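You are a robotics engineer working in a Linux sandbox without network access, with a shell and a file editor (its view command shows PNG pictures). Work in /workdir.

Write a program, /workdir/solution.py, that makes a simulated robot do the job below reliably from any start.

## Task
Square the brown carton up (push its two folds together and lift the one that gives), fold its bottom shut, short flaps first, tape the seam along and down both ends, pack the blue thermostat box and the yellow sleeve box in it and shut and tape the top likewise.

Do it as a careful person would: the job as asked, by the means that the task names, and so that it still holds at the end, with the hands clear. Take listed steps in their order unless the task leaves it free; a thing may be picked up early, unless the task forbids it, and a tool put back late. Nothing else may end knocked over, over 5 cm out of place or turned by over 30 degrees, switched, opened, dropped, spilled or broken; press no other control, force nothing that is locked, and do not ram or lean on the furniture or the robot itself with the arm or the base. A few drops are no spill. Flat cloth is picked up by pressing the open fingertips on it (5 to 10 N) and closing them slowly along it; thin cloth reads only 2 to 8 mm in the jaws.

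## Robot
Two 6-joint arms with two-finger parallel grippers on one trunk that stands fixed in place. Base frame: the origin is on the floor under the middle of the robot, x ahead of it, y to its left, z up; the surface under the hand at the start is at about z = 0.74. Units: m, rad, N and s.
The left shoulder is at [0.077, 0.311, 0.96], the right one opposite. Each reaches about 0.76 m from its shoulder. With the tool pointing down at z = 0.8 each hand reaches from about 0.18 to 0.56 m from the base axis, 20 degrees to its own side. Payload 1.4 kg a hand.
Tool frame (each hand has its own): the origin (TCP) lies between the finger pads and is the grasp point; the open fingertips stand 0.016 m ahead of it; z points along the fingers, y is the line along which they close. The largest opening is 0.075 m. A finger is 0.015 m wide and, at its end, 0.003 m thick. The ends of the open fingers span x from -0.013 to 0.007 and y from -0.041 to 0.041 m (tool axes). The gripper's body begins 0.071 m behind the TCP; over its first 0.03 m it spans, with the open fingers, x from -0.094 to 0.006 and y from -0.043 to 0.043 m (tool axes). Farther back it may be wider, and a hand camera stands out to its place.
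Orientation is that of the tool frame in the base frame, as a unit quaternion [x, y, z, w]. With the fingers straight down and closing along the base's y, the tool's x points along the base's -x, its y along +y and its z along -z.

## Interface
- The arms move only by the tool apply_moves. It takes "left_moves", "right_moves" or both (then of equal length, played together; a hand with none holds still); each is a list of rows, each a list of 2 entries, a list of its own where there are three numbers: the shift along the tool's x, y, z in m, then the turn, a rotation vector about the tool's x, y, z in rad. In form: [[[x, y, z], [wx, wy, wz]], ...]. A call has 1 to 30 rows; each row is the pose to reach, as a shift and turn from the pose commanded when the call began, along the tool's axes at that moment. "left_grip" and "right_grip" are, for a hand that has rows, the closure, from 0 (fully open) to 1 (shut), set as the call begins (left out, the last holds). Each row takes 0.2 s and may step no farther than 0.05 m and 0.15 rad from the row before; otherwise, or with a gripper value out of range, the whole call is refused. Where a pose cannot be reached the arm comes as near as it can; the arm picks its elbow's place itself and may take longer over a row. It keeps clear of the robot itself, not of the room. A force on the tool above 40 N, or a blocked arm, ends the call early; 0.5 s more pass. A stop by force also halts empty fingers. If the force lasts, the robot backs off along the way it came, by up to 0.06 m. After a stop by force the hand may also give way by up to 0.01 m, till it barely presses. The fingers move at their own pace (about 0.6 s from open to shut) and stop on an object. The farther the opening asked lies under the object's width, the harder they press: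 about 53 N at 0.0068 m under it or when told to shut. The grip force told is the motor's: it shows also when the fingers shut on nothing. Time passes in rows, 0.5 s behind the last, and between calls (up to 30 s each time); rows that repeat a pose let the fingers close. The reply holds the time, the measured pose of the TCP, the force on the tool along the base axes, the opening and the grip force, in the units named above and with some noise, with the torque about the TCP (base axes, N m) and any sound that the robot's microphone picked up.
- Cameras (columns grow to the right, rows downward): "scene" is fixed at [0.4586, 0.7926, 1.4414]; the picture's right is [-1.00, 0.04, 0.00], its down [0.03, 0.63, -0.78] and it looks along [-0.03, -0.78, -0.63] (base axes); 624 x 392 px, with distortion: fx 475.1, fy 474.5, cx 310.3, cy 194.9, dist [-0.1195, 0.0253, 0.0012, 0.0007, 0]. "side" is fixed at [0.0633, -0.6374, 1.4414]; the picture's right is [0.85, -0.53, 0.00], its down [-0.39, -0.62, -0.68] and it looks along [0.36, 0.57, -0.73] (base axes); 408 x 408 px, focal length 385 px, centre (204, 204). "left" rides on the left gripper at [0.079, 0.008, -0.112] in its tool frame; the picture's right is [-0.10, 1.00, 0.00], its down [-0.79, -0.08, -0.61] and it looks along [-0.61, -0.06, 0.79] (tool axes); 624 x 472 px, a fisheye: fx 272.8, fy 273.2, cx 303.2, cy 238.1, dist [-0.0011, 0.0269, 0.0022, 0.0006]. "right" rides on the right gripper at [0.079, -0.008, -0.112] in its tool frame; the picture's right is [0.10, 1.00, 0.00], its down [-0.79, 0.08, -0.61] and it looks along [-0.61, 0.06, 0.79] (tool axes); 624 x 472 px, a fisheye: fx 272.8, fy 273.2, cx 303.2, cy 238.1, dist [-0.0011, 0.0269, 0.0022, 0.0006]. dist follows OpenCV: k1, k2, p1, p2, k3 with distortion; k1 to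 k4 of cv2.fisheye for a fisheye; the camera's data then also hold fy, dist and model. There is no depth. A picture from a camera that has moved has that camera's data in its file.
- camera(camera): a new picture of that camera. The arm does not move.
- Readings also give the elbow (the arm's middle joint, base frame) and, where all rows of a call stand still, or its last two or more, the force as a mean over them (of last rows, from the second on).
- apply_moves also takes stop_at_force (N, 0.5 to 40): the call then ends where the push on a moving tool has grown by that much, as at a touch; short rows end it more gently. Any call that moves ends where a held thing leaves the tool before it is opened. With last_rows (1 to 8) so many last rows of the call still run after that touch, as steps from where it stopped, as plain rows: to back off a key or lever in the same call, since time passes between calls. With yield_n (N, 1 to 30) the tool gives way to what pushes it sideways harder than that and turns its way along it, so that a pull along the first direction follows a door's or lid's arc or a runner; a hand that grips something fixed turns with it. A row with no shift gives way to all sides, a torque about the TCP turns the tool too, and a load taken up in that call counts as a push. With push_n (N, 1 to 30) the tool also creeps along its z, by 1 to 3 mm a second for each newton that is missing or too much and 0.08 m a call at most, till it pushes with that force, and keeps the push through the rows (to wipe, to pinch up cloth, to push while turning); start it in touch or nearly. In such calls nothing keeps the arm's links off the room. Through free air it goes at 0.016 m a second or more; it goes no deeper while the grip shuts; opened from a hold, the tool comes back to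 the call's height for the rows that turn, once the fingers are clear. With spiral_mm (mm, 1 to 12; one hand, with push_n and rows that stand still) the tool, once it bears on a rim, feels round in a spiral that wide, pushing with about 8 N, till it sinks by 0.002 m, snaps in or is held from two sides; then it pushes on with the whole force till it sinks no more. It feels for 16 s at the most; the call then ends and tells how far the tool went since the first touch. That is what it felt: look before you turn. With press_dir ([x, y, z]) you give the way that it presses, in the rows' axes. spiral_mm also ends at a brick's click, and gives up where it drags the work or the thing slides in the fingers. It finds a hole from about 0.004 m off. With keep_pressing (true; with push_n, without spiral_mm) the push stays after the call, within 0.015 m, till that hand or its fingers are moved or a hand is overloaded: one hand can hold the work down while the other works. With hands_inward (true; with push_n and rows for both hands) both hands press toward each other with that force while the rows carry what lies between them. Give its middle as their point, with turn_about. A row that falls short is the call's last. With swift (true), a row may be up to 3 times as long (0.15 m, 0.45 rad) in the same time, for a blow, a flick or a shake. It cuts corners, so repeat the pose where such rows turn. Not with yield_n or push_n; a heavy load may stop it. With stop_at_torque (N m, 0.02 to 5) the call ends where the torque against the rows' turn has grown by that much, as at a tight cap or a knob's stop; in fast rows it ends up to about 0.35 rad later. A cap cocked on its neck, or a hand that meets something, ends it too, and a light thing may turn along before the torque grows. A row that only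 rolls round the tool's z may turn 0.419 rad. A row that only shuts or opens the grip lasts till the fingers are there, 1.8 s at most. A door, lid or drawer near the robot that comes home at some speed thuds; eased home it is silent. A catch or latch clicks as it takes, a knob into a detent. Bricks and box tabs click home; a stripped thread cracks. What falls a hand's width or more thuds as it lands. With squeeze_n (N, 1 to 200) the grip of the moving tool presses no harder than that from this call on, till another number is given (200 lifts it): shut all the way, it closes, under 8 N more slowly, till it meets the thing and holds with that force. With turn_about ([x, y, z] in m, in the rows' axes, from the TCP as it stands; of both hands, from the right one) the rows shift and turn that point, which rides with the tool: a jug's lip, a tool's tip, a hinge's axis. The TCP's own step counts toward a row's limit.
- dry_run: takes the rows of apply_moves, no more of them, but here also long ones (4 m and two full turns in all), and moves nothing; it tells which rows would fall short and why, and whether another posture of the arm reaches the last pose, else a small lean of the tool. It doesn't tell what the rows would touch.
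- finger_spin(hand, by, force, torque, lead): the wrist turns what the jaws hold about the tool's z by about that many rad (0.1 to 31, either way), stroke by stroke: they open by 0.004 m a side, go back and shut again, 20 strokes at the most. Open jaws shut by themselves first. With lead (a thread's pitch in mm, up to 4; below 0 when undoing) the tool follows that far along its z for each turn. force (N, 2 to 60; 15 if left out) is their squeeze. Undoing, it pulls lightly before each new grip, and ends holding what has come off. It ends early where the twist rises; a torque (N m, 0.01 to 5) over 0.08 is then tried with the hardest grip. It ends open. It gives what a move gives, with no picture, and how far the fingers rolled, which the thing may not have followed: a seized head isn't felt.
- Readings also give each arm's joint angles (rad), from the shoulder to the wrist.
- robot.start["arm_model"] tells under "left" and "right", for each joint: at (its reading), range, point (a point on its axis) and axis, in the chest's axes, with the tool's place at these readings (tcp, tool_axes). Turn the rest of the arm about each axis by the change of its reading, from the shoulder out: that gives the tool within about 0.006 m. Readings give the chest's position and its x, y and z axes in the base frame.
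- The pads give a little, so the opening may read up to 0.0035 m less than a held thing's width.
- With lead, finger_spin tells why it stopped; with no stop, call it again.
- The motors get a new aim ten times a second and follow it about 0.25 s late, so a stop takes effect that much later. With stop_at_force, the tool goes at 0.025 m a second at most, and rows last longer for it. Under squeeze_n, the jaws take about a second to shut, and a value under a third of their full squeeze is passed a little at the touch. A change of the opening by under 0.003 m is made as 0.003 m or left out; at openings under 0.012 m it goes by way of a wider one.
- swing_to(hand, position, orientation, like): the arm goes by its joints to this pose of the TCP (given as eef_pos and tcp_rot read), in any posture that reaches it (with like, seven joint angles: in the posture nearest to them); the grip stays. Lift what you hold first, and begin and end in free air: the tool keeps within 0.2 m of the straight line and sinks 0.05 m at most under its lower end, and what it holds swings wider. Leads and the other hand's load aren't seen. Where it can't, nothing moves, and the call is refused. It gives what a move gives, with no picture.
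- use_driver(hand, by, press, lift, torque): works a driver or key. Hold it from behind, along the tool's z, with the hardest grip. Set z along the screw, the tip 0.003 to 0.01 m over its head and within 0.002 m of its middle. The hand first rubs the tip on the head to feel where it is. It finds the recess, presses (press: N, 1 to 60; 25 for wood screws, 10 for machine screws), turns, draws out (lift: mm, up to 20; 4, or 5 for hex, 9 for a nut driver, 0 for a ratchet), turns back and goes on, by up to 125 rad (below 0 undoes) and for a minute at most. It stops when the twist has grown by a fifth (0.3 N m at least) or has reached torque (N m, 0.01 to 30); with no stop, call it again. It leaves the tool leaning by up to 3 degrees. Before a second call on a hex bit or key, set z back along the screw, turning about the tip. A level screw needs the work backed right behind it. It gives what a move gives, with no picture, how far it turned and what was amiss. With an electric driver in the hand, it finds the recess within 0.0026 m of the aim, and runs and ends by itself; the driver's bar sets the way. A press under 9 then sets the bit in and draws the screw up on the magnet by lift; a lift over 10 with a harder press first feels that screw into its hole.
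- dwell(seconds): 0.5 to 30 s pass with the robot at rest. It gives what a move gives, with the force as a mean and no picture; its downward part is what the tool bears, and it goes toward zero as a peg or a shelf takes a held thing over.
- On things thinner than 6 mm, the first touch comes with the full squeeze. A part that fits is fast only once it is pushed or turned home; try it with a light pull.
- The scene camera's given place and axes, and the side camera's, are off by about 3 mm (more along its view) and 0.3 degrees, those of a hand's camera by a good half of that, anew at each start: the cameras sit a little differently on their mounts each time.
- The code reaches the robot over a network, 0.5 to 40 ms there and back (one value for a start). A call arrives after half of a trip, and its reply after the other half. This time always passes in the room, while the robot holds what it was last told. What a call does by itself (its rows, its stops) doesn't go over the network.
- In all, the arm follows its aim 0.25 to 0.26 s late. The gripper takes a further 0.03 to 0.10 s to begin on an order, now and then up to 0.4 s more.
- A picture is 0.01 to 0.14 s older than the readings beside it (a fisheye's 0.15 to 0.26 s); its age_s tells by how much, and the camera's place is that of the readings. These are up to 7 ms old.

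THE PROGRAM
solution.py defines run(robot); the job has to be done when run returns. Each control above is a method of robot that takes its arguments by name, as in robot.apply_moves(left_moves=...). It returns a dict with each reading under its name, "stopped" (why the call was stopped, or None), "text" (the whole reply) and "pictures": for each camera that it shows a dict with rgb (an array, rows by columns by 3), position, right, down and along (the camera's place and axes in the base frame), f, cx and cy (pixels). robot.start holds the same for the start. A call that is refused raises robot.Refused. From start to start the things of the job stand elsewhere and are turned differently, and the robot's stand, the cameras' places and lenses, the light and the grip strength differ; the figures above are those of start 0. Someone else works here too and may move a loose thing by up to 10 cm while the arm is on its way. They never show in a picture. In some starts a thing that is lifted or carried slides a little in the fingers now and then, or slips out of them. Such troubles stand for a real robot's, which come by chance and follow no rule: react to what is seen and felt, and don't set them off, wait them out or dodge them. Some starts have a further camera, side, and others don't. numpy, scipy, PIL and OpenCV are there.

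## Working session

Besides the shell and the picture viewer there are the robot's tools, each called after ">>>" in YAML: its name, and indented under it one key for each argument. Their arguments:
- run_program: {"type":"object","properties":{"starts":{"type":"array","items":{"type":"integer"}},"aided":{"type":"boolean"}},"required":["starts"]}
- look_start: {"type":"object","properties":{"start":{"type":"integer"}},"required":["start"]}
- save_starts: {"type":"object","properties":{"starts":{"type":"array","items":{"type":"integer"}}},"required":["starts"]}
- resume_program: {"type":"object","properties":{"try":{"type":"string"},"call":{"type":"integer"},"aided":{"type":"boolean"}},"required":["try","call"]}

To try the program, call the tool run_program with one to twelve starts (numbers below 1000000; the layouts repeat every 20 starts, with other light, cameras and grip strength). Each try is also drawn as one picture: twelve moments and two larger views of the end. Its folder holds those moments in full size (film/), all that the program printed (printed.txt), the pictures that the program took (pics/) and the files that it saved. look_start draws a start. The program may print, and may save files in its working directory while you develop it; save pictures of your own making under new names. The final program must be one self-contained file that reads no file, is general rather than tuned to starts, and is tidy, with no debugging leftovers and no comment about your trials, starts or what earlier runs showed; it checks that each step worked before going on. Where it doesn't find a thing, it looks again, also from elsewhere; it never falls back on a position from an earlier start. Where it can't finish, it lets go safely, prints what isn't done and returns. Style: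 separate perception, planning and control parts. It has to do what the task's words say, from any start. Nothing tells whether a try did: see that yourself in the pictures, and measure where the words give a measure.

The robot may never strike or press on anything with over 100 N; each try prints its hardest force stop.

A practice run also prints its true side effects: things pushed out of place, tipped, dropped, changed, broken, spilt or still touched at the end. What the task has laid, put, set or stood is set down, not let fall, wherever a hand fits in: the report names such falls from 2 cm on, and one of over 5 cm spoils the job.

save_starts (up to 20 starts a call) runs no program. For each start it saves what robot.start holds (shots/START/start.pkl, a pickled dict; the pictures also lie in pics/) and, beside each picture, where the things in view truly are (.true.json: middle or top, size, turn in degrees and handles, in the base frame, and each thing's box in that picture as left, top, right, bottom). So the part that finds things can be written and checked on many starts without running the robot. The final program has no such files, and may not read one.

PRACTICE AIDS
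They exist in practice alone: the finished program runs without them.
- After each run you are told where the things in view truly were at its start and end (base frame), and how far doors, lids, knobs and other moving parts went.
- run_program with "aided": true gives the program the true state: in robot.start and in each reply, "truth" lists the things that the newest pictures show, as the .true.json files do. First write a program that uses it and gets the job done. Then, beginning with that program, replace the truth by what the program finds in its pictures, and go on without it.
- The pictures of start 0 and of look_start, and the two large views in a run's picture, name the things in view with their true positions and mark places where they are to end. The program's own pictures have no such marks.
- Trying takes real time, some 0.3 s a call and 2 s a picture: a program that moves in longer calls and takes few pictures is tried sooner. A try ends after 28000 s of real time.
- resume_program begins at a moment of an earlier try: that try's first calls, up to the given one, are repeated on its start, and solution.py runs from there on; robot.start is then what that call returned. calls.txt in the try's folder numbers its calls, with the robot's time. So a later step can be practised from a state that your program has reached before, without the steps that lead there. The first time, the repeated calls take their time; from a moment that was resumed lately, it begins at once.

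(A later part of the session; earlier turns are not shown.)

```bash
cd /workdir; ls; wc -l src/*
```

```text
dev
pics
runs
shots
solution.py
src
src_before_recovery
start0
v
   317 src/a_geom.py
   224 src/b_things.py
   367 src/c_see.py
   145 src/d_plan.py
   140 src/e_control.py
   147 src/f_cell.py
   291 src/g_steps.py
   345 src/h_carton.py
   168 src/i_flaps.py
   286 src/j_tape.py
    88 src/y_run.py
    87 src/z_dev.py
  2605 total
```

```bash
cd /workdir; cat src/h_carton.py
```

```text
# ---------------------------------------------------------------------------------------------
# The job: the carton
# ---------------------------------------------------------------------------------------------

def drawn_back(cell, carton, gap=0.015):
    """The carton, as much nearer to the robot as it needs to be to keep off the leaflet."""
    if "leaflet" not in cell.things:
        return carton
    corners = cell.things["leaflet"].board.inv() @ carton.hull().corners()
    return carton.but(x=carton.x - max(0, (corners[:, 0].max() + gap) / cos(28)))


def slide_into_place(cell):
    """Drags the flat carton, with a fingertip of each hand, to where it can be worked on."""
    body = cell.body
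    goal = max((drawn_back(cell, FLAT.but(x=0.42, y=-0.145, yaw=yaw)) for yaw in (-15, -8, 0)),
               key=lambda carton: carton.x - 0.001 * carton.yaw)

    def way(carton, hand, azimuth, dip, x):
        R = frame(heading(azimuth, dip), -X)
        spots = [carton.base.toward(goal.base, share) @ [x, 0.13 * SIDE[hand], 0.009]
                 for share in np.linspace(0, 1, 5)]
        drag = 2.5 * unit(spots[-1] - spots[0])
        return ([tip_at(spots[0] + 0.05 * Z, R), tip_at(spots[0], R), pressing(spots[0], R, -7 * Z)]
                + [pressing(spot, R, drag - 7 * Z) for spot in spots[1:]]
                + [tip_at(spots[-1], R), tip_at(spots[-1] + 0.06 * Z, R)])

    def plan(carton):
        rooms = cell.rooms("carton")
        left = choose((way(carton, "left", *style)
                       for style in product((-60, -80), (60, 50, 40), (0, -0.03, 0.03, 0.07))),
                      lambda w: ease(rooms, {"left": w[1:]}), "slide the carton", 0.025)
        right = choose((way(carton, "right", *style)
                        for style in product((30, 90, 140), (75, 60), (0, 0.03, 0.06))),
                       lambda w: ease(rooms, {"left": left[1:], "right": w[1:]}),
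                       "slide the carton", 0.022)
        return from_first({"left": left, "right": right})

    for allowed in (0.02, 0.025, 0.035):
        if cell.things["carton"].moved_from(goal) < allowed:
            return
        ways = cell.approach("carton", plan, grip=1)[1]
        cell.expect(goal)
        body.move(step=0.012, rest=2, **{hand: way[:3] for hand, way in ways.items()})
        body.move(step=0.012, rest=2, **{hand: way[3:-2] for hand, way in ways.items()})
        body.move(rest=3, **{hand: way[-2:] for hand, way in ways.items()})
        cell.look("carton")
    if cell.things["carton"].moved_from(goal) > 0.04:
        raise Trouble("the flat carton does not slide")


class Folds:
    """The poses in which the edges of the fingertips bear right on the lying carton's two folds.
    Only there does a squeeze open it. 'lag' is how much higher each hand feels the table."""

    def __init__(self, carton):
        self.front = carton.base @ Pose(Y * (WIDTH * cos(carton.wall) + LENGTH) / 2)
        self.lag = dict.fromkeys(HANDS, 0.0)

    def edge(self, hand, spot, force):
        R = self.front.R @ frame(heading(-80, 37) if hand == "left" else heading(85, 45), -X)
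        tip = self.front.raised(self.lag[hand]) @ spot - 0.003 * R[:, 1] * np.sign(R[2, 1])
        return pressing(tip, R, self.front.R @ force)

    @staticmethod
    def chord(wall):
        return np.array([0, -LENGTH - WIDTH * cos(wall), CARD + WIDTH * sin(wall)])

    def left(self, push=0.0, out=0.0, down=0.0):
        return self.edge("left", [0, out, 0.0048], [0, -push, -down])

    def right(self, wall, push=0.0, out=0.0):
        chord = self.chord(wall)
        return self.edge("right", chord - out * Y, -push * unit(chord))

    def squeezing(self, walls, push):
        return {"left": [self.left(0.8 * push, down=3)], "right": [self.right(w, push) for w in walls]}

    def outside(self, wall, pose):
        """How far a pose of the right hand is outside the fold of a carton that is open so far."""
        return (pose.p - self.right(wall).p) @ self.front.R @ unit(self.chord(wall))


def set_tips_to_folds(cell):
    """Feels for the table beside the folds, and closes in on them."""
    def plan(carton):
        folds = Folds(carton)
        return {"left": folds.left(out=0.025).raised(0.04),
                "right": folds.right(carton.wall, out=0.025).raised(0.035)}, folds

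    carton, folds = cell.approach("carton", plan, grip=1)
    body, wall = cell.body, carton.wall
    touches = {"left": folds.left(out=0.018, down=2),
               "right": folds.edge("right", folds.chord(wall) * Y + [0, -0.018, 0.0042], -2 * Z)}
    body.move(step=0.012, rest=3, **{hand: [p, p.raised(-0.005)] for hand, p in touches.items()})
    folds.lag = {hand: body.pose(hand).p[2] - pose.p[2] for hand, pose in touches.items()}
    log('lag', folds.lag) #dev
    body.move(step=0.005, rest=2, left=[folds.left(0, 0.01, 1), folds.left(0, 0.002, 2)],
              right=[folds.right(wall, out=0.018), folds.right(wall, out=0.008)])
    body.move(step=0.005, rest=2, **folds.squeezing([wall], 6))
    return carton, folds


def bend_walls(cell):
    """Pushes the two folds together and lifts the right one. The walls are bent well past square,
    since they spring back."""
    if cell.things["carton"].wall < 5:
        slide_into_place(cell)
    flat, folds = set_tips_to_folds(cell)
    body, half, rest = cell.body, max(flat.wall, 40), flat.wall
    cell.expect(flat, flat.sheared(25.0, "near"), flat.sheared(60.0, "near"))
    body.move(step=0.008, rest=2, **folds.squeezing(np.linspace(flat.wall, half, 6), 8))
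    for push in (12, 16, 20, 24):
        if folds.outside(half, body.pose("right")) > 0.008:
            body.move(step=0.004, rest=3, **folds.squeezing([half], push))
    tell('half'); log(folds.outside(half, body.pose("right"))) #dev
    opened = cell.measure([flat.sheared(half, "near")], cell.eyes.take("scene", *HANDS), 0.01, 5)
    if opened and opened.wall > 25:
        body.move(step=0.015, **folds.squeezing(np.linspace(half, 112, 12), 3))
        body.move(step=0.005, rest=3, **folds.squeezing([116, 120, 125], 3))
        tell('far') #dev
        half, rest = 120, 62.0
    body.move(step=0.02, **folds.squeezing(np.linspace(half, rest - 2, 12), 1))
    body.move(rest=2, left=[folds.left(out=0.05).raised(0.02), folds.left(out=0.1).raised(0.08)],
              right=[folds.right(rest, out=0.04), folds.right(rest, out=0.06).raised(0.05)])
    cell.expect(flat.sheared(max(rest, 10.0), "near"))
    return cell.look("carton")


def square_up(cell):
    """Walls that spring back far have not been bent enough to stay square."""
    if not any(bend_walls(cell).wall > wanted for wanted in (60, 59, 54)):
        raise Trouble("the carton has not opened")


def pinch_card(cell, hand):
    """Shuts a hand on a flap. Returns whether it has it."""
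    cell.engaged.add(hand)
    cell.body.grip([hand], 1, rows=6)
    return 0.0012 < cell.body.opening[hand] < 0.012


def release_card(cell, hand):
    """Opens a hand on a flap and draws it off along its fingers."""
    body = cell.body
    pose = body.pose(hand)
    body.move(grip=0.6, rest=3, **{hand: [pose]})
    body.move(step=0.012, rest=2, **{hand: [pose.backed(0.06)]})
    cell.engaged.discard(hand)


STANDING_PLACES = [Carton(x=0.345, y=-0.08, yaw=9), Carton(x=0.345, y=-0.1, yaw=6)]
EDGE_GRIPS = [Pose([0, along, 0.06], rx(skew) @ frame(-Z, side * Y))
              for skew, along, side in product((30, 15, 0, 45), (0.035, 0), (-1, 1))]


def tipping(carton, goal, first_bend, grip):
    """The right hand's poses that take the lying carton's upper flap and stand it up as the goal."""
    edge = np.array([-WIDTH * sin(carton.wall) / 2 - CARD, 0, -HEIGHT / 2 - FLAP])
    hinge = carton.pose.inv() @ carton.hinge("far")
    poses = []
    for angle, bend in ((0, first_bend), (20, first_bend - 17), (45, 0), (60, 0), (75, -3), (90, -5)):
        share = min(angle / 60, 1)
        R = rz(carton.yaw + share * (goal.yaw - carton.yaw)) @ ry(angle - 90)
        foot = (1 - share) * (carton.pose @ edge) + share * (goal.pose @ edge)
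        poses.append(Pose(foot - R @ edge, R) @ hinge @ Pose(R=ry(bend)) @ grip)
    low = poses[0].raised(0.012 - 0.06 * sin(first_bend))
    return [low.shifted(-0.04 * carton.base.R[:, 0]), low] + poses


def stand_up(cell):
    """Takes the lying carton by its upper flap and stands it on its far end. The hand holds on."""
    def plan(carton):
        wide, shut = cell.rooms("carton", opening=OPEN), cell.rooms("carton")
        goals = [place.sheared(carton.wall, "far") for place in STANDING_PLACES]
        styles = list(product((32, 45, 55), EDGE_GRIPS))
        goal, way = choose(
            ((goal, tipping(carton, goal, *style)) for goal, style in product(goals, styles)),
            lambda o: min(ease(wide, {"right": o[1][:3]}), ease(shut, {"right": o[1][3:]})),
            "stand the carton up", 0.022)
        return {"right": way[0]}, (goal, way)

    body, (goal, way) = cell.body, cell.approach("carton", plan, grip=0)[1]
    body.move(step=0.01, right=way[:3])
    if not pinch_card(cell, "right"):
        raise Trouble("the upper flap is not between the fingers")
    cell.expect(goal)
    body.move(step=0.012, turn=2.5, right=way[3:], rest=3)
    body.relax("right")
    tell('stood') #dev


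def draw_into_place(cell):
    """Takes the standing carton by its far flap and slides it into its place. The hand holds on."""
    def plan(carton):
        rooms = cell.rooms("carton", opening=OPEN)
        goal = carton.at(STANDING_PLACES[0].sheared(carton.wall, "far").base)
        first, last = (c.flap("far", carton.far) for c in (carton, goal))
        grips = [Pose(grip.p, ry(-lean) @ grip.R) for lean in (0, 12) for grip in EDGE_GRIPS]
        way = choose(([(first @ grip).backed(0.05), first @ grip, last @ grip] for grip in grips),
                     lambda w: ease(rooms, {"right": w}), "take the far flap", 0.015, -0.005)
        return {"right": way[0]}, (goal, way)

    goal, way = cell.approach("carton", plan, grip=0)[1]
    cell.body.move(step=0.01, right=way[:2])
    if not pinch_card(cell, "right"):
        raise Trouble("the far flap is not between the fingers")
    cell.expect(goal)
    cell.body.move(step=0.01, turn=2.5, rest=3, right=way[2:])


def true_up(cell):
    """While the right hand holds the far flap, the left fingertip pushes the near wall along until
    the carton stays square."""
    def push(carton, wall, style, out=0.0):
        point = carton.sheared(wall, "far").walls()["left"][1] @ [0.005 + out, 0.05, 0.03]
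        return tip_at(point, carton.base.R @ frame(heading(*style), -X))

    def way(carton, goal, style):
        return [push(carton, carton.wall, style, 0.035)] + [
            push(carton, wall, style) for wall in np.linspace(carton.wall, goal, 6)]

    def plan(carton):
        if carton.lying:
            raise Trouble("the carton has not stood up")
        rooms, held = cell.rooms("carton"), [cell.body.pose("right")] * 7
        style = choose(product((-80, -65, -50), (35, 25, 45)),
                       lambda s: ease(rooms, {"left": way(carton, 110, s), "right": held}),
                       "square the carton")
        return {"left": way(carton, 90, style)[0]}, style

    body, (carton, style) = cell.body, cell.approach("carton", plan, 1, HANDS)
    for goal in (96.0, 100.0, 108.0, 116.0):
        if carton.wall > 95:
            back = carton.base.R[:, 1] * WIDTH * cos(carton.wall)
            cell.expect(carton.sheared(90.0, "near"))
            body.move(step=0.006, rest=2, right=[body.pose("right").shifted(back)])
        elif carton.wall < 86:
            cell.expect(carton.sheared(90.0, "far"))
            body.move(step=0.01, rest=3, left=way(carton, goal, style))
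            tell(f'pushed {goal:.0f}') #dev
            body.move(step=0.012, rest=2, left=way(carton.sheared(75, "far"), goal, style)[::-1])
        else:
            break
        carton = cell.look("carton")
    release_card(cell, "right")
    tell('free') #dev
    if abs(carton.wall - 90) > 8:
        raise Trouble("the carton does not stay square")


def stand_bottom_up(cell):
    (stand_up if cell.things["carton"].lying else draw_into_place)(cell)
    true_up(cell)


def between_tips(hand, pivot, yaw, pitch, force=0.0, out=0.0):
    """A fingertip on the carton's end wall, on the line along the seam through a pivot."""
    outward = rz(yaw) @ Y * SIDE[hand]
    R = rz(yaw) @ ry(-pitch) @ frame([0, -SIDE[hand], -1], -X)
    return pressing(pivot + outward * (LENGTH / 2 + 0.004 + out), R, -force * outward)


def squeezing_way(hand, stages):
    """A hand's poses that squeeze the carton, take it through stages (pivot, yaw, pitch) and let
    it go."""
    way = [between_tips(hand, *stages[0], 0, out) for out in (0.035, 0.005)]
    for a, b in zip(stages, stages[1:]):
        way += [between_tips(hand, *[u + share * (v - u) for u, v in zip(a, b)], 7)
                for share in (0, 0.33, 0.67)]
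    return way + [between_tips(hand, *stages[-1], *push) for push in ((7, 0), (0, 0.003), (0, 0.035))]


def squeeze_along(cell, options, goal, *others):
    """Takes the carton between two fingertips to a goal. options(carton) gives lists of stages,
    from which each hand picks its own. Returns what the carton has become."""
    def plan(carton):
        rooms = cell.rooms("carton")
        return from_first({hand: choose((squeezing_way(hand, stages) for stages in options(carton)),
                                        lambda way: ease(rooms, {hand: way}),
                                        "take the carton between them", 0.012) for hand in HANDS})

    body, ways = cell.body, cell.approach("carton", plan, grip=1)[1]
    cell.expect(goal, *others)
    body.move(step=0.006, rest=2, **{hand: way[:3] for hand, way in ways.items()})
    body.move(step=0.01, turn=3, rest=2, **{hand: way[3:-2] for hand, way in ways.items()})
    tell('rolled') #dev
    body.move(step=0.008, rest=2, **{hand: way[-2:] for hand, way in ways.items()})
    return cell.look("carton")


def roll(cell, spot, landed, goal, goal_spot, *others):
    """Takes the carton by a spot on the near side of its end walls, and rolls it a quarter turn
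    away from the robot; its weight swings it the way that the hands turn. Then it is slid from
    where it has landed to its goal."""
    def options(carton):
        first, down, last = carton.pose @ spot, landed.pose @ goal_spot, goal.pose @ goal_spot
        corners = (carton.hull().corners() - first) @ carton.base.R
        radius = np.hypot(corners[:, 0].max(), corners[:, 2].min())
        ready = np.array([np.clip(first[0], 0.365, 0.39), down[1], first[2]])
        high = np.array([down[0] - 0.42 * radius, down[1], TABLE + radius + 0.01])
        return [[(first, carton.yaw, pitch), (ready, 0, 52 - spared), (high, 0, 20),
                 (high, 0, spared - 12), ((high + down) / 2 + 0.005 * Z, 0, spared - 12),
                 (down, 0, spared - 12), (last, goal.yaw, 5)]
                for spared in (0, 4, 8) for pitch in (52 - spared, 38, 24, 10)]

    return squeeze_along(cell, options, goal, *others)


def shift(cell, **place):
    """Slides the upright carton to a place, unless it is about there."""
    goal = drawn_back(cell, cell.things["carton"].but(**place))
    if goal.moved_from(cell.things["carton"]) > 0.025:
        squeeze_along(cell, lambda carton: [
            [(c.pose @ [0, 0, 0.015], c.yaw, pitch) for c in (carton, goal)]
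            for pitch in (10, 24, -5)], goal)


PACKING_PLACE = {"x": 0.365, "y": -0.005, "yaw": 20.0}


def bring_to_hand(cell):
    """Sees to it that the carton stands square, and where its flaps can be folded."""
    carton = cell.things["carton"]
    if carton.upright:
        shift(cell, **PACKING_PLACE)
    elif abs(carton.wall - 90) > 8 or carton.moved_from(STANDING_PLACES[0]) > 0.045:
        cell.rest("left")
        stand_bottom_up(cell)


def turn_over(cell):
    """Rolls the carton from its top flaps onto its side, and from there onto its taped bottom."""
    carton = cell.things["carton"]
    lying = drawn_back(cell, Carton(lying=True, under=90.0, x=0.43, y=-0.05))
    upright = drawn_back(cell, Carton(under=90.0, x=0.42, y=-0.05))
    goal = drawn_back(cell, upright.but(**PACKING_PLACE))
    if carton.under < 45:
        carton = roll(cell, [-0.04, 0, -0.009], lying, lying, [0.04, 0, 0.009], upright)
    if carton.lying:
        carton = roll(cell, [0, 0, 0.033], upright, goal, [0, 0, 0.033])
    if not carton.upright:
        raise Trouble("the carton has not rolled over")
```

```bash
cd /workdir; cat src/a_geom.py src/b_things.py
```

```text
"""Erects a carton, packs two boxes in it and tapes it shut, with two arms.

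The parts are geometry, perception, planning, control and the steps of the job.
Places are in the base frame, in metres and newtons. Angles that are written out are degrees.
"""
from contextlib import suppress
from itertools import product

import cv2
import numpy as np
from scipy.optimize import least_squares
from scipy.spatial.transform import Rotation

# ---------------------------------------------------------------------------------------------
# Geometry
# ---------------------------------------------------------------------------------------------

DEG = np.pi / 180
TABLE = 0.74
X, Y, Z = np.eye(3)
DOWN = np.diag([-1.0, 1.0, -1.0])
HANDS = ("left", "right")
SIDE = {"left": 1.0, "right": -1.0}
OTHER = {"left": "right", "right": "left"}


class Trouble(Exception):
    """A step did not work."""


def unit(v):
    v = np.asarray(v, float)
    return v / (np.linalg.norm(v, axis=-1, keepdims=True) + 1e-12)


def about(axis, angle):
    """Rotations about a coordinate axis (0, 1 or 2), for an angle or an array of them in rad."""
    i, j = (axis + 1) % 3, (axis + 2) % 3
    R = np.zeros(np.shape(angle) + (3, 3))
    R[..., axis, axis] = 1
    R[..., i, i] = R[..., j, j] = np.cos(angle)
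    R[..., j, i] = np.sin(angle)
    R[..., i, j] = -R[..., j, i]
    return R


def rx(degrees):
    return about(0, degrees * DEG)


def ry(degrees):
    return about(1, degrees * DEG)


def rz(degrees):
    return about(2, degrees * DEG)


def sin(degrees):
    return np.sin(degrees * DEG)


def cos(degrees):
    return np.cos(degrees * DEG)


def wrap(degrees, period=360):
    return (degrees + period / 2) % period - period / 2


def from_rotvec(w):
    return Rotation.from_rotvec(w).as_matrix()


def to_rotvec(R):
    return Rotation.from_matrix(R).as_rotvec()


def frame(z, x):
    """The rotation with this z axis whose x axis is nearest to the one given."""
    z = unit(z)
    x = unit(np.asarray(x, float) - z * (z @ x))
    return np.column_stack([x, np.cross(z, x), z])


def heading(azimuth, dip=0.0):
    return np.array([cos(azimuth) * cos(dip), sin(azimuth) * cos(dip), -sin(dip)])


class Pose:
    """A place and an orientation; pose @ other composes poses or carries points."""

    def __init__(self, p=(0, 0, 0), R=np.eye(3)):
        self.p, self.R = np.array(p, float), np.array(R, float)

    def __matmul__(self, other):
        if isinstance(other, Pose):
            return Pose(self.p + self.R @ other.p, self.R @ other.R)
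        return self.p + np.asarray(other, float) @ self.R.T

    def inv(self):
        return Pose(-self.R.T @ self.p, self.R.T)

    def shifted(self, d):
        return Pose(self.p + d, self.R)

    def raised(self, dz):
        return self.shifted(Z * dz)

    def backed(self, distance):
        return self.shifted(-self.R[:, 2] * distance)

    def toward(self, other, share):
        turn = to_rotvec(self.R.T @ other.R)
        return Pose(self.p + share * (other.p - self.p), self.R @ from_rotvec(share * turn))

    def apart(self, other):
        """Distance and angle in degrees between two poses."""
        turn = np.linalg.norm(to_rotvec(self.R.T @ other.R))
        return np.linalg.norm(self.p - other.p), turn / DEG

    def near(self, other, distance, angle):
        return bool(np.all(np.less(self.apart(other), (distance, angle))))

    @property
    def yaw(self):
        return np.arctan2(self.R[1, 0], self.R[0, 0]) / DEG


def on_table(x, y, yaw, z=0.0):
    return Pose([x, y, TABLE + z], rz(yaw))


# An arm has six joints, counted without the fixed third reading.

JOINT_LOW = np.array([-2.583, -1.535, 0.49, -1.535, 0.035, -2.059])
JOINT_HIGH = np.array([3.019, 2.059, 3.054, 1.535, 3.106, 2.059])
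UPPER_ARM = np.array([0, 0, 0.264])
FOREARM = np.array([0.245, 0, 0.06])
WRIST = np.array([0, 0, -0.074])
HAND = np.array([0.044, 0, 0.1663])
FINGERTIP = np.array([0, 0, 0.016])
OPEN = 0.075
MOTOR_STIFFNESS = np.array([120, 120, 120, 13, 13, 10])
CARRYING_STIFFNESS = np.array([300, 300, 400, 14.5, 14.5, 9])
LINK_GIVE = np.array([0, 0.05, 0.06, 0.35, 0.5, 0]) * DEG
# How far an arm may truly be from its readings: joint angles, base, camera place, camera axes.
ARM_DOUBTS = np.array([0.5, 0.7, 0.6, 4, 1.6, 4] + [0.003] * 3 + [0.0017] * 3 + [0.2] * 3)


def row_of_spheres(a, b, count, radius):
    return [(*p, radius) for p in np.linspace(a, b, count)]


# The arm's bulk, as spheres (x, y, z, radius) in the frames of its links.
LINK_SPHERES = (
    np.array(row_of_spheres((0, 0, 0.05), UPPER_ARM, 5, 0.042)),
    np.array(row_of_spheres((0, 0.018, 0), (0.06, 0.018, 0.06), 2, 0.04)
             + row_of_spheres((0, -0.018, 0), (0.06, -0.018, 0.06), 2, 0.04)
             + row_of_spheres((0.1, 0, 0.06), FOREARM, 5, 0.034)),
    np.array(row_of_spheres((0, 0, 0), WRIST, 3, 0.037) + [(0.05, 0, -0.074, 0.03)]))
BODY_SPHERES = np.array(
    [(x, y, -0.088, 0.021) for x in (-0.074, -0.044, -0.014) for y in (-0.024, 0.024)]
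    + row_of_spheres((-0.044, 0, -0.12), (-0.044, 0, -0.175), 3, 0.033)
    + row_of_spheres((0.005, 0, -0.143), (0.055, 0, -0.132), 3, 0.009)
    + [(0.086, 0, -0.128, 0.021)])
FINGER_SPHERES = np.array([
    (0, 0.002, 0.009, 0.007), (-0.008, 0.006, -0.008, 0.011), (-0.008, 0.011, -0.03, 0.014),
    (-0.032, 0.011, -0.032, 0.013), (-0.011, 0.015, -0.055, 0.017),
    (-0.044, 0.015, -0.053, 0.017), (-0.078, 0.015, -0.056, 0.017)])


def hand_spheres(opening):
    finger = FINGER_SPHERES + [0, opening / 2, 0, 0]
    return np.vstack([finger, finger * [1, -1, 1, 1], BODY_SPHERES])


def nudged(pose, change):
    """A pose shifted (m) and turned (degrees) along its own axes."""
    return pose @ Pose(change[:3], from_rotvec(change[3:] * DEG))


def joint_margin(q):
    return np.minimum(q - JOINT_LOW, JOINT_HIGH - q).min(axis=-1)


class Arm:
    """An arm's kinematics in terms of its readings. Without errors (see ARM_DOUBTS) it is the
    ideal arm that the robot itself reckons with; with them, the arm as it truly stands."""

    def __init__(self, hand, errors=None):
        self.hand, self.sign = hand, -SIDE[hand]
        self.base = np.array([0.06, 0.3 * SIDE[hand], 0.96])
        self.offsets, self.give, self.mount_error = np.zeros(6), np.zeros(6), np.zeros(6)
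        if errors is not None:
            # The readings' place is true at the arm's home, whatever the joints' errors are.
            home = Pose([0.35, 0.3 * SIDE[hand], 0.95], DOWN)
            q = self.joints(home)
            self.offsets, self.give, self.mount_error = errors[:6] * DEG, LINK_GIVE, errors[9:]
            self.base = self.base + home.p - self.tool(q).p + errors[6:9]

    def links(self, q):
        """Origins and rotations of upper arm, forearm, wrist and tool, for arrays of angles."""
        q, s = np.asarray(q, float) + self.offsets, self.sign
        waist = about(2, s * q[..., 0])
        upper = waist @ about(1, q[..., 1])
        fore = upper @ about(1, q[..., 2] - np.pi / 2)
        wrist = fore @ about(1, q[..., 3] - np.pi / 2)
        tool = wrist @ about(0, -s * (q[..., 4] - np.pi / 2)) @ about(2, -s * q[..., 5]) @ DOWN
        shoulder = self.base + 0.02 * waist[..., 0]
        elbow = shoulder + upper @ UPPER_ARM
        bend = elbow + fore @ FOREARM
        return (shoulder, upper), (elbow, fore), (bend, wrist), (
            bend + wrist @ WRIST + tool @ HAND, tool)

    def torques(self, q, loads):
        """Joint torques with which the hand exerts these (force, point) loads."""
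        (shoulder, upper), (elbow, _), (bend, wrist), (_, tool) = self.links(q)
        s, centre = self.sign, bend + wrist @ WRIST
        points = np.array([self.base, shoulder, elbow, bend, centre, centre])
        axes = np.array([s * Z, *[upper[:, 1]] * 3, -s * wrist[:, 0], s * tool[:, 2]])
        return sum((np.cross(at - points, force) * axes).sum(axis=1) for force, at in loads)

    def sag(self, q):
        """How far the links give under the arm's own weight."""
        if not self.give.any():
            return 0
        tcp, tool = self.links(q)[3]
        torques = self.torques(q, [(-7 * Z, tcp + tool @ [-0.04, 0, -0.095])])
        return self.give * torques * [0, 3.9, 1.7, 1.5, 1, 0]

    def tool(self, q):
        return Pose(*self.links(q + self.sag(q))[3])

    def camera(self, q, mount):
        return nudged(self.tool(q) @ mount, self.mount_error)

    def joints(self, pose):
        """Elbow-up readings for a tool pose; beyond reach the elbow is overstretched."""
        centre = pose.p - pose.R @ HAND - self.base
        waist = np.arctan2(centre[1], centre[0])
        M = about(2, -waist) @ pose.R @ DOWN
        pitch = np.arctan2(M[0, 2], M[2, 2])
        sway, roll = -np.arcsin(np.clip(M[1, 2], -1, 1)), np.arctan2(M[1, 0], M[1, 1])
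        out = np.hypot(centre[0], centre[1]) - 0.02 - WRIST[2] * np.sin(pitch)
        up = centre[2] - WRIST[2] * np.cos(pitch)
        a, b = UPPER_ARM[2], np.linalg.norm(FOREARM)
        stretch = (out * out + up * up - a * a - b * b) / (2 * a * b)
        bend = np.arccos(np.clip(stretch, -1, 1)) - max(stretch - 1, 0)
        shoulder = np.arctan2(out, up) - np.arctan2(b * np.sin(bend), a + b * np.cos(bend))
        elbow, s = bend + np.arctan2(FOREARM[2], FOREARM[0]), self.sign
        q = np.array([s * waist, shoulder, elbow, pitch - shoulder - elbow + np.pi,
                      np.pi / 2 - s * sway, -s * roll]) - self.offsets
        return q - self.sag(q)

    def margin(self, q):
        """How far the joints are from their limits, in rad."""
        return np.minimum(joint_margin(q), joint_margin(q + self.offsets))

    def reach(self, pose):
        """Readings for a pose. At the end of a joint's range the tool leans to get to its place."""
        q = self.joints(pose)
        if self.margin(q) > 0.02:
            return q
        low = JOINT_LOW + 0.02 + np.maximum(-self.offsets, 0)
        high = JOINT_HIGH - 0.02 - np.maximum(self.offsets, 0)

        def miss(q):
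            tool = self.tool(q)
            return np.concatenate([tool.p - pose.p, 0.03 * to_rotvec(pose.R.T @ tool.R)])

        q = least_squares(miss, np.clip(q, low + 0.001, high - 0.001), bounds=(low, high)).x
        distance, angle = self.tool(q).apart(pose)
        if angle > 3: log("lean", self.hand, pose.p, distance, angle) #dev
        if distance > 0.015 or angle > 25:
            raise Trouble(f"a pose is out of the {self.hand} arm's reach")
        return q

    def spheres(self, q, tool_spheres):
        """Centres (..., n, 3) and radii (n) of the arm with the given spheres on its tool."""
        groups = LINK_SPHERES + (tool_spheres,)
        centres = [origin[..., None, :] + group[:, :3] @ np.swapaxes(R, -1, -2)
                   for (origin, R), group in zip(self.links(q), groups)]
        return np.concatenate(centres, axis=-2), np.concatenate([g[:, 3] for g in groups])


IDEAL = {hand: Arm(hand) for hand in HANDS}


class Block:
    """A box with its pose at the middle."""

    def __init__(self, pose, size):
        self.pose, self.half = pose, np.array(size, float) / 2

    def distance(self, points):
        beyond = np.abs((points - self.pose.p) @ self.pose.R) - self.half
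        return np.linalg.norm(np.maximum(beyond, 0), axis=-1) + np.minimum(beyond.max(axis=-1), 0)

    def corners(self):
        signs = [(x, y, z) for x in (-1, 1) for y in (-1, 1) for z in (-1, 1)]
        return self.pose @ (self.half * signs)

    def grown(self, border):
        return Block(self.pose, 2 * (self.half + border))

    def spheres(self):
        """Spheres (x, y, z, radius) that roughly fill it."""
        radius = np.clip(self.half.min(), 0.01, 0.02)
        reaches = np.maximum(self.half - 0.8 * radius, 0)
        grid = product(*[np.linspace(-r, r, int(np.ceil(1.2 * r / radius - 0.3)) + 1) * (r > radius / 4)
                         for r in reaches])
        return np.array([(*(self.pose @ point), radius) for point in grid])


SHELF = Block(Pose([0.045, 0, 0.825]), [0.254, 0.864, 0.062])
MAST = Block(Pose([-0.06, 0, 1.3]), [0.07, 0.07, 0.9])


# ---------------------------------------------------------------------------------------------
# The things of the job, as sets of blocks with a few named measures
# ---------------------------------------------------------------------------------------------

class Thing:
    """Something on the table or, with the tool's pose as its origin, in a hand.

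    Its measures are attributes; but() gives a changed copy. blocks() are the parts that have its
    colour, solids() all that an arm could run into. 'doubts' tells which measures may have changed
    since it was last seen, and by about how much; 'play' tells the same while it is in a hand.
    """

    origin = Pose(Z * TABLE)
    x = y = z = yaw = pitch = roll = 0.0
    doubts = {"x": 0.02, "y": 0.02, "yaw": 8}

    def __init__(self, **measures):
        self.__dict__.update(measures)

    def but(self, **measures):
        return type(self)(**{**self.__dict__, **measures})

    @property
    def base(self):
        turn = rz(self.yaw) @ ry(self.pitch) @ rx(self.roll)
        return self.origin @ Pose([self.x, self.y, self.z], turn)

    def at(self, pose):
        """A copy with its base at this pose."""
        local = self.origin.inv() @ pose
        angles = Rotation.from_matrix(local.R).as_euler("ZYX", degrees=True)
        return self.but(**dict(zip(("x", "y", "z", "yaw", "pitch", "roll"), [*local.p, *angles])))

    def moved_from(self, other):
        """How far it lies from another estimate; a degree counts as 2 mm."""
        distance, angle = self.base.apart(other.base)
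        return distance + 0.002 * angle

    def fallen(self):
        """The ways in which it may lie after a fall."""
        return [self]

    def solids(self):
        return self.blocks()

    def probes(self):
        """Points in its base frame, and whether they show its colour (1) or not (-1)."""
        blocks = self.blocks()
        areas = np.array([np.sort(block.half)[1:].prod() for block in blocks])
        rng = np.random.default_rng(0)
        points = [block.pose @ (block.half * 0.95 * np.sin(rng.uniform(-1.6, 1.6, (count, 3))))
                  for block, count in zip(blocks, np.ceil(70 * areas / areas.sum()).astype(int))]
        points = self.base.inv() @ np.vstack(points)
        return points, np.ones(len(points))


BOX_SIZE = np.array([0.135, 0.054, 0.04])


class Box(Thing):
    """One of the boxes to pack, with x along it."""

    on_side = False
    squeeze, weight, centre = 24, 2.0, Z * BOX_SIZE[2] / 2
    play = {"x": 0.012, "y": 0.002, "z": 0.008, "yaw": 2, "pitch": 10}

    @property
    def size(self):
        return BOX_SIZE[[0, 2, 1]] if self.on_side else BOX_SIZE

    @property
    def thickness(self):
        return self.size[1]

    def fallen(self):
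        return [self.but(on_side=False), self.but(on_side=True)]

    def blocks(self):
        return [Block(self.base @ Pose(Z * self.size[2] / 2), self.size)]


HANDLE, HANDLE_SIZE = np.array([-0.0888, -0.017, 0.029]), np.array([0.13, 0.0215, 0.032])
ROLL = np.array([0.0353, 0.0093, 0.029])
ROLLER = np.array([0.1415, -0.05, 0.029])
HUB_RADIUS = 0.0365


class Gun(Thing):
    """The tape gun, on its side, with x from the handle to the nose. It is known by its red."""

    name, colour = "tape gun", "red"
    thickness, squeeze, weight, centre = HANDLE_SIZE[1], 200, 5.0, np.array([0.018, 0, 0.029])
    play = {"x": 0.008, "y": 0.002, "z": 0.005, "yaw": 2, "pitch": 8, "roll": 2}

    def blocks(self):
        base, across = self.base, 2 * HUB_RADIUS * 0.987
        hub = [Block(base @ Pose(ROLL + Z * 0.023, rz(turn)), [across, across * 0.199, 0.001])
               for turn in np.arange(0, 180, 22.5)]
        return hub + [Block(base @ Pose(HANDLE), HANDLE_SIZE - 0.004 * (1 - axis)) for axis in (X, Y, Z)]

    def solids(self):
        base = self.base
        roll = [Block(base @ Pose(ROLL, rz(turn)), [0.107, 0.044, 0.058]) for turn in (0, 45, 90, 135)]
        return roll + [Block(base @ Pose(HANDLE), HANDLE_SIZE),
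                       Block(base @ Pose([0.113, -0.037, 0.029]), [0.081, 0.05, 0.058])]


class Leaflet(Thing):
    """The instruction board, leaning back from its foot. It is known by its brown drawings."""

    name, colour = "leaflet", "card"
    DRAWINGS = ((0.152, 0.195, 0.07, 0.05), (0.05, 0.195, 0.08, 0.03), (-0.15, 0.242, 0.06, 0.025),
                (0.057, 0.087, 0.06, 0.02), (-0.043, 0.075, 0.075, 0.05),
                (-0.145, 0.067, 0.085, 0.062))
    BLANKS = [(0, y, z) for y in np.linspace(-0.19, 0.19, 9) for z in (0.015, 0.14, 0.285)]

    @property
    def board(self):
        return self.base @ Pose(R=ry(28))

    def blocks(self):
        return [Block(self.board @ Pose([0, y, z]), [0.001, width, height])
                for y, z, width, height in self.DRAWINGS]

    def solids(self):
        return [Block(self.board @ Pose([0.01, 0, 0.152]), [0.024, 0.42, 0.304]),
                Block(self.base @ Pose([0.135, 0, 0.07]), [0.12, 0.42, 0.14])]

    def probes(self):
        points, signs = super().probes()
        blanks = self.base.inv() @ self.board @ self.BLANKS
        return np.vstack([points, blanks]), np.concatenate([signs, -np.ones(len(blanks))])


LENGTH, WIDTH, HEIGHT, FLAP, CARD = 0.21, 0.15, 0.101, 0.075, 0.0036
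FLAPS = ("near", "left", "far", "right")


class Carton(Thing):
    """The tube of four walls with its flaps.

    Its own frame has x across, y along the seam and z along the tube, toward the four flaps that
    are being worked on. These are named as seen from the robot and bent inward by so many degrees;
    'under' is the bend of the four at the other end. 'wall' is 90 when it is square. It lies with
    its z toward the robot, or stands.
    """

    lying, wall, under, sway = False, 90.0, 0.0, 0.0
    near = left = far = right = 0.0
    name, colour = "carton", "card"

    @property
    def upright(self):
        return self.under > 45 and not self.lying

    @property
    def doubts(self):
        loose = {name: 8 for name in FLAPS if getattr(self, name) < 90}
        doubts = dict(Thing.doubts) if self.lying else {**Thing.doubts, **loose}
        if self.under < 45 and not self.lying:
            doubts["sway"] = 3
        if self.under < 45 and self.wall > 5 and loose:
            doubts["wall"] = 11
        return doubts

    @property
    def pose(self):
        if self.lying:
            return self.base @ Pose(Z * (CARD + WIDTH * sin(self.wall) / 2), ry(-90))
        below = FLAP if self.under < 45 else CARD / 2
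        return self.base @ Pose(Z * below, ry(self.sway)) @ Pose(Z * HEIGHT / 2)

    @property
    def rim(self):
        """The frame at the middle of the long flaps' hinges."""
        return self.pose @ Pose(Z * HEIGHT / 2)

    def walls(self):
        """For each wall its length and its frame: x outward, y along it."""
        h, s = WIDTH * sin(self.wall) / 2, WIDTH * cos(self.wall) / 2
        walls = {"near": (LENGTH, (-h, s), 180), "far": (LENGTH, (h, -s), 0),
                 "left": (WIDTH, (0, LENGTH / 2), self.wall),
                 "right": (WIDTH, (0, -LENGTH / 2), self.wall + 180)}
        pose = self.pose
        return {name: (length, pose @ Pose([*at, 0], rz(turn)) @ Pose(X * CARD / 2))
                for name, (length, at, turn) in walls.items()}

    def hinge(self, name):
        """The frame on a flap's hinge: x outward, z along the unbent flap."""
        length, wall = self.walls()[name]
        return wall @ Pose(Z * (HEIGHT / 2 - CARD * (length == WIDTH)))

    def flap(self, name, bend):
        """The same frame, turned with the flap."""
        return self.hinge(name) @ Pose(R=ry(-bend))

    def sheared(self, wall, fixed):
        """A copy with another wall angle, in which the named wall has stayed in its place."""
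        other = self.but(wall=wall)
        shift = self.walls()[fixed][1].p - other.walls()[fixed][1].p
        return other.but(x=self.x + shift[0], y=self.y + shift[1])

    def sprung(self):
        """A copy in which folded flaps have sprung back."""
        return self.but(**{name: min(getattr(self, name), 48.0) for name in FLAPS})

    def blocks(self):
        blocks = []
        for name, (length, wall) in self.walls().items():
            half = HEIGHT / 2 - CARD * (length == WIDTH)
            blocks.append(Block(wall, [CARD, length, 2 * half]))
            for end, bend in ((np.eye(3), getattr(self, name)), (rx(180), self.under)):
                hinge = wall @ Pose(end[:, 2] * half, end @ ry(-bend))
                blocks.append(Block(hinge @ Pose(Z * FLAP / 2), [CARD, length - 0.005, FLAP]))
        return blocks

    def hull(self):
        """One block round it."""
        pose = self.pose
        corners = pose.inv() @ np.vstack([block.corners() for block in self.blocks()])
        low, high = corners.min(axis=0), corners.max(axis=0)
        return Block(pose @ Pose((low + high) / 2), high - low)
```

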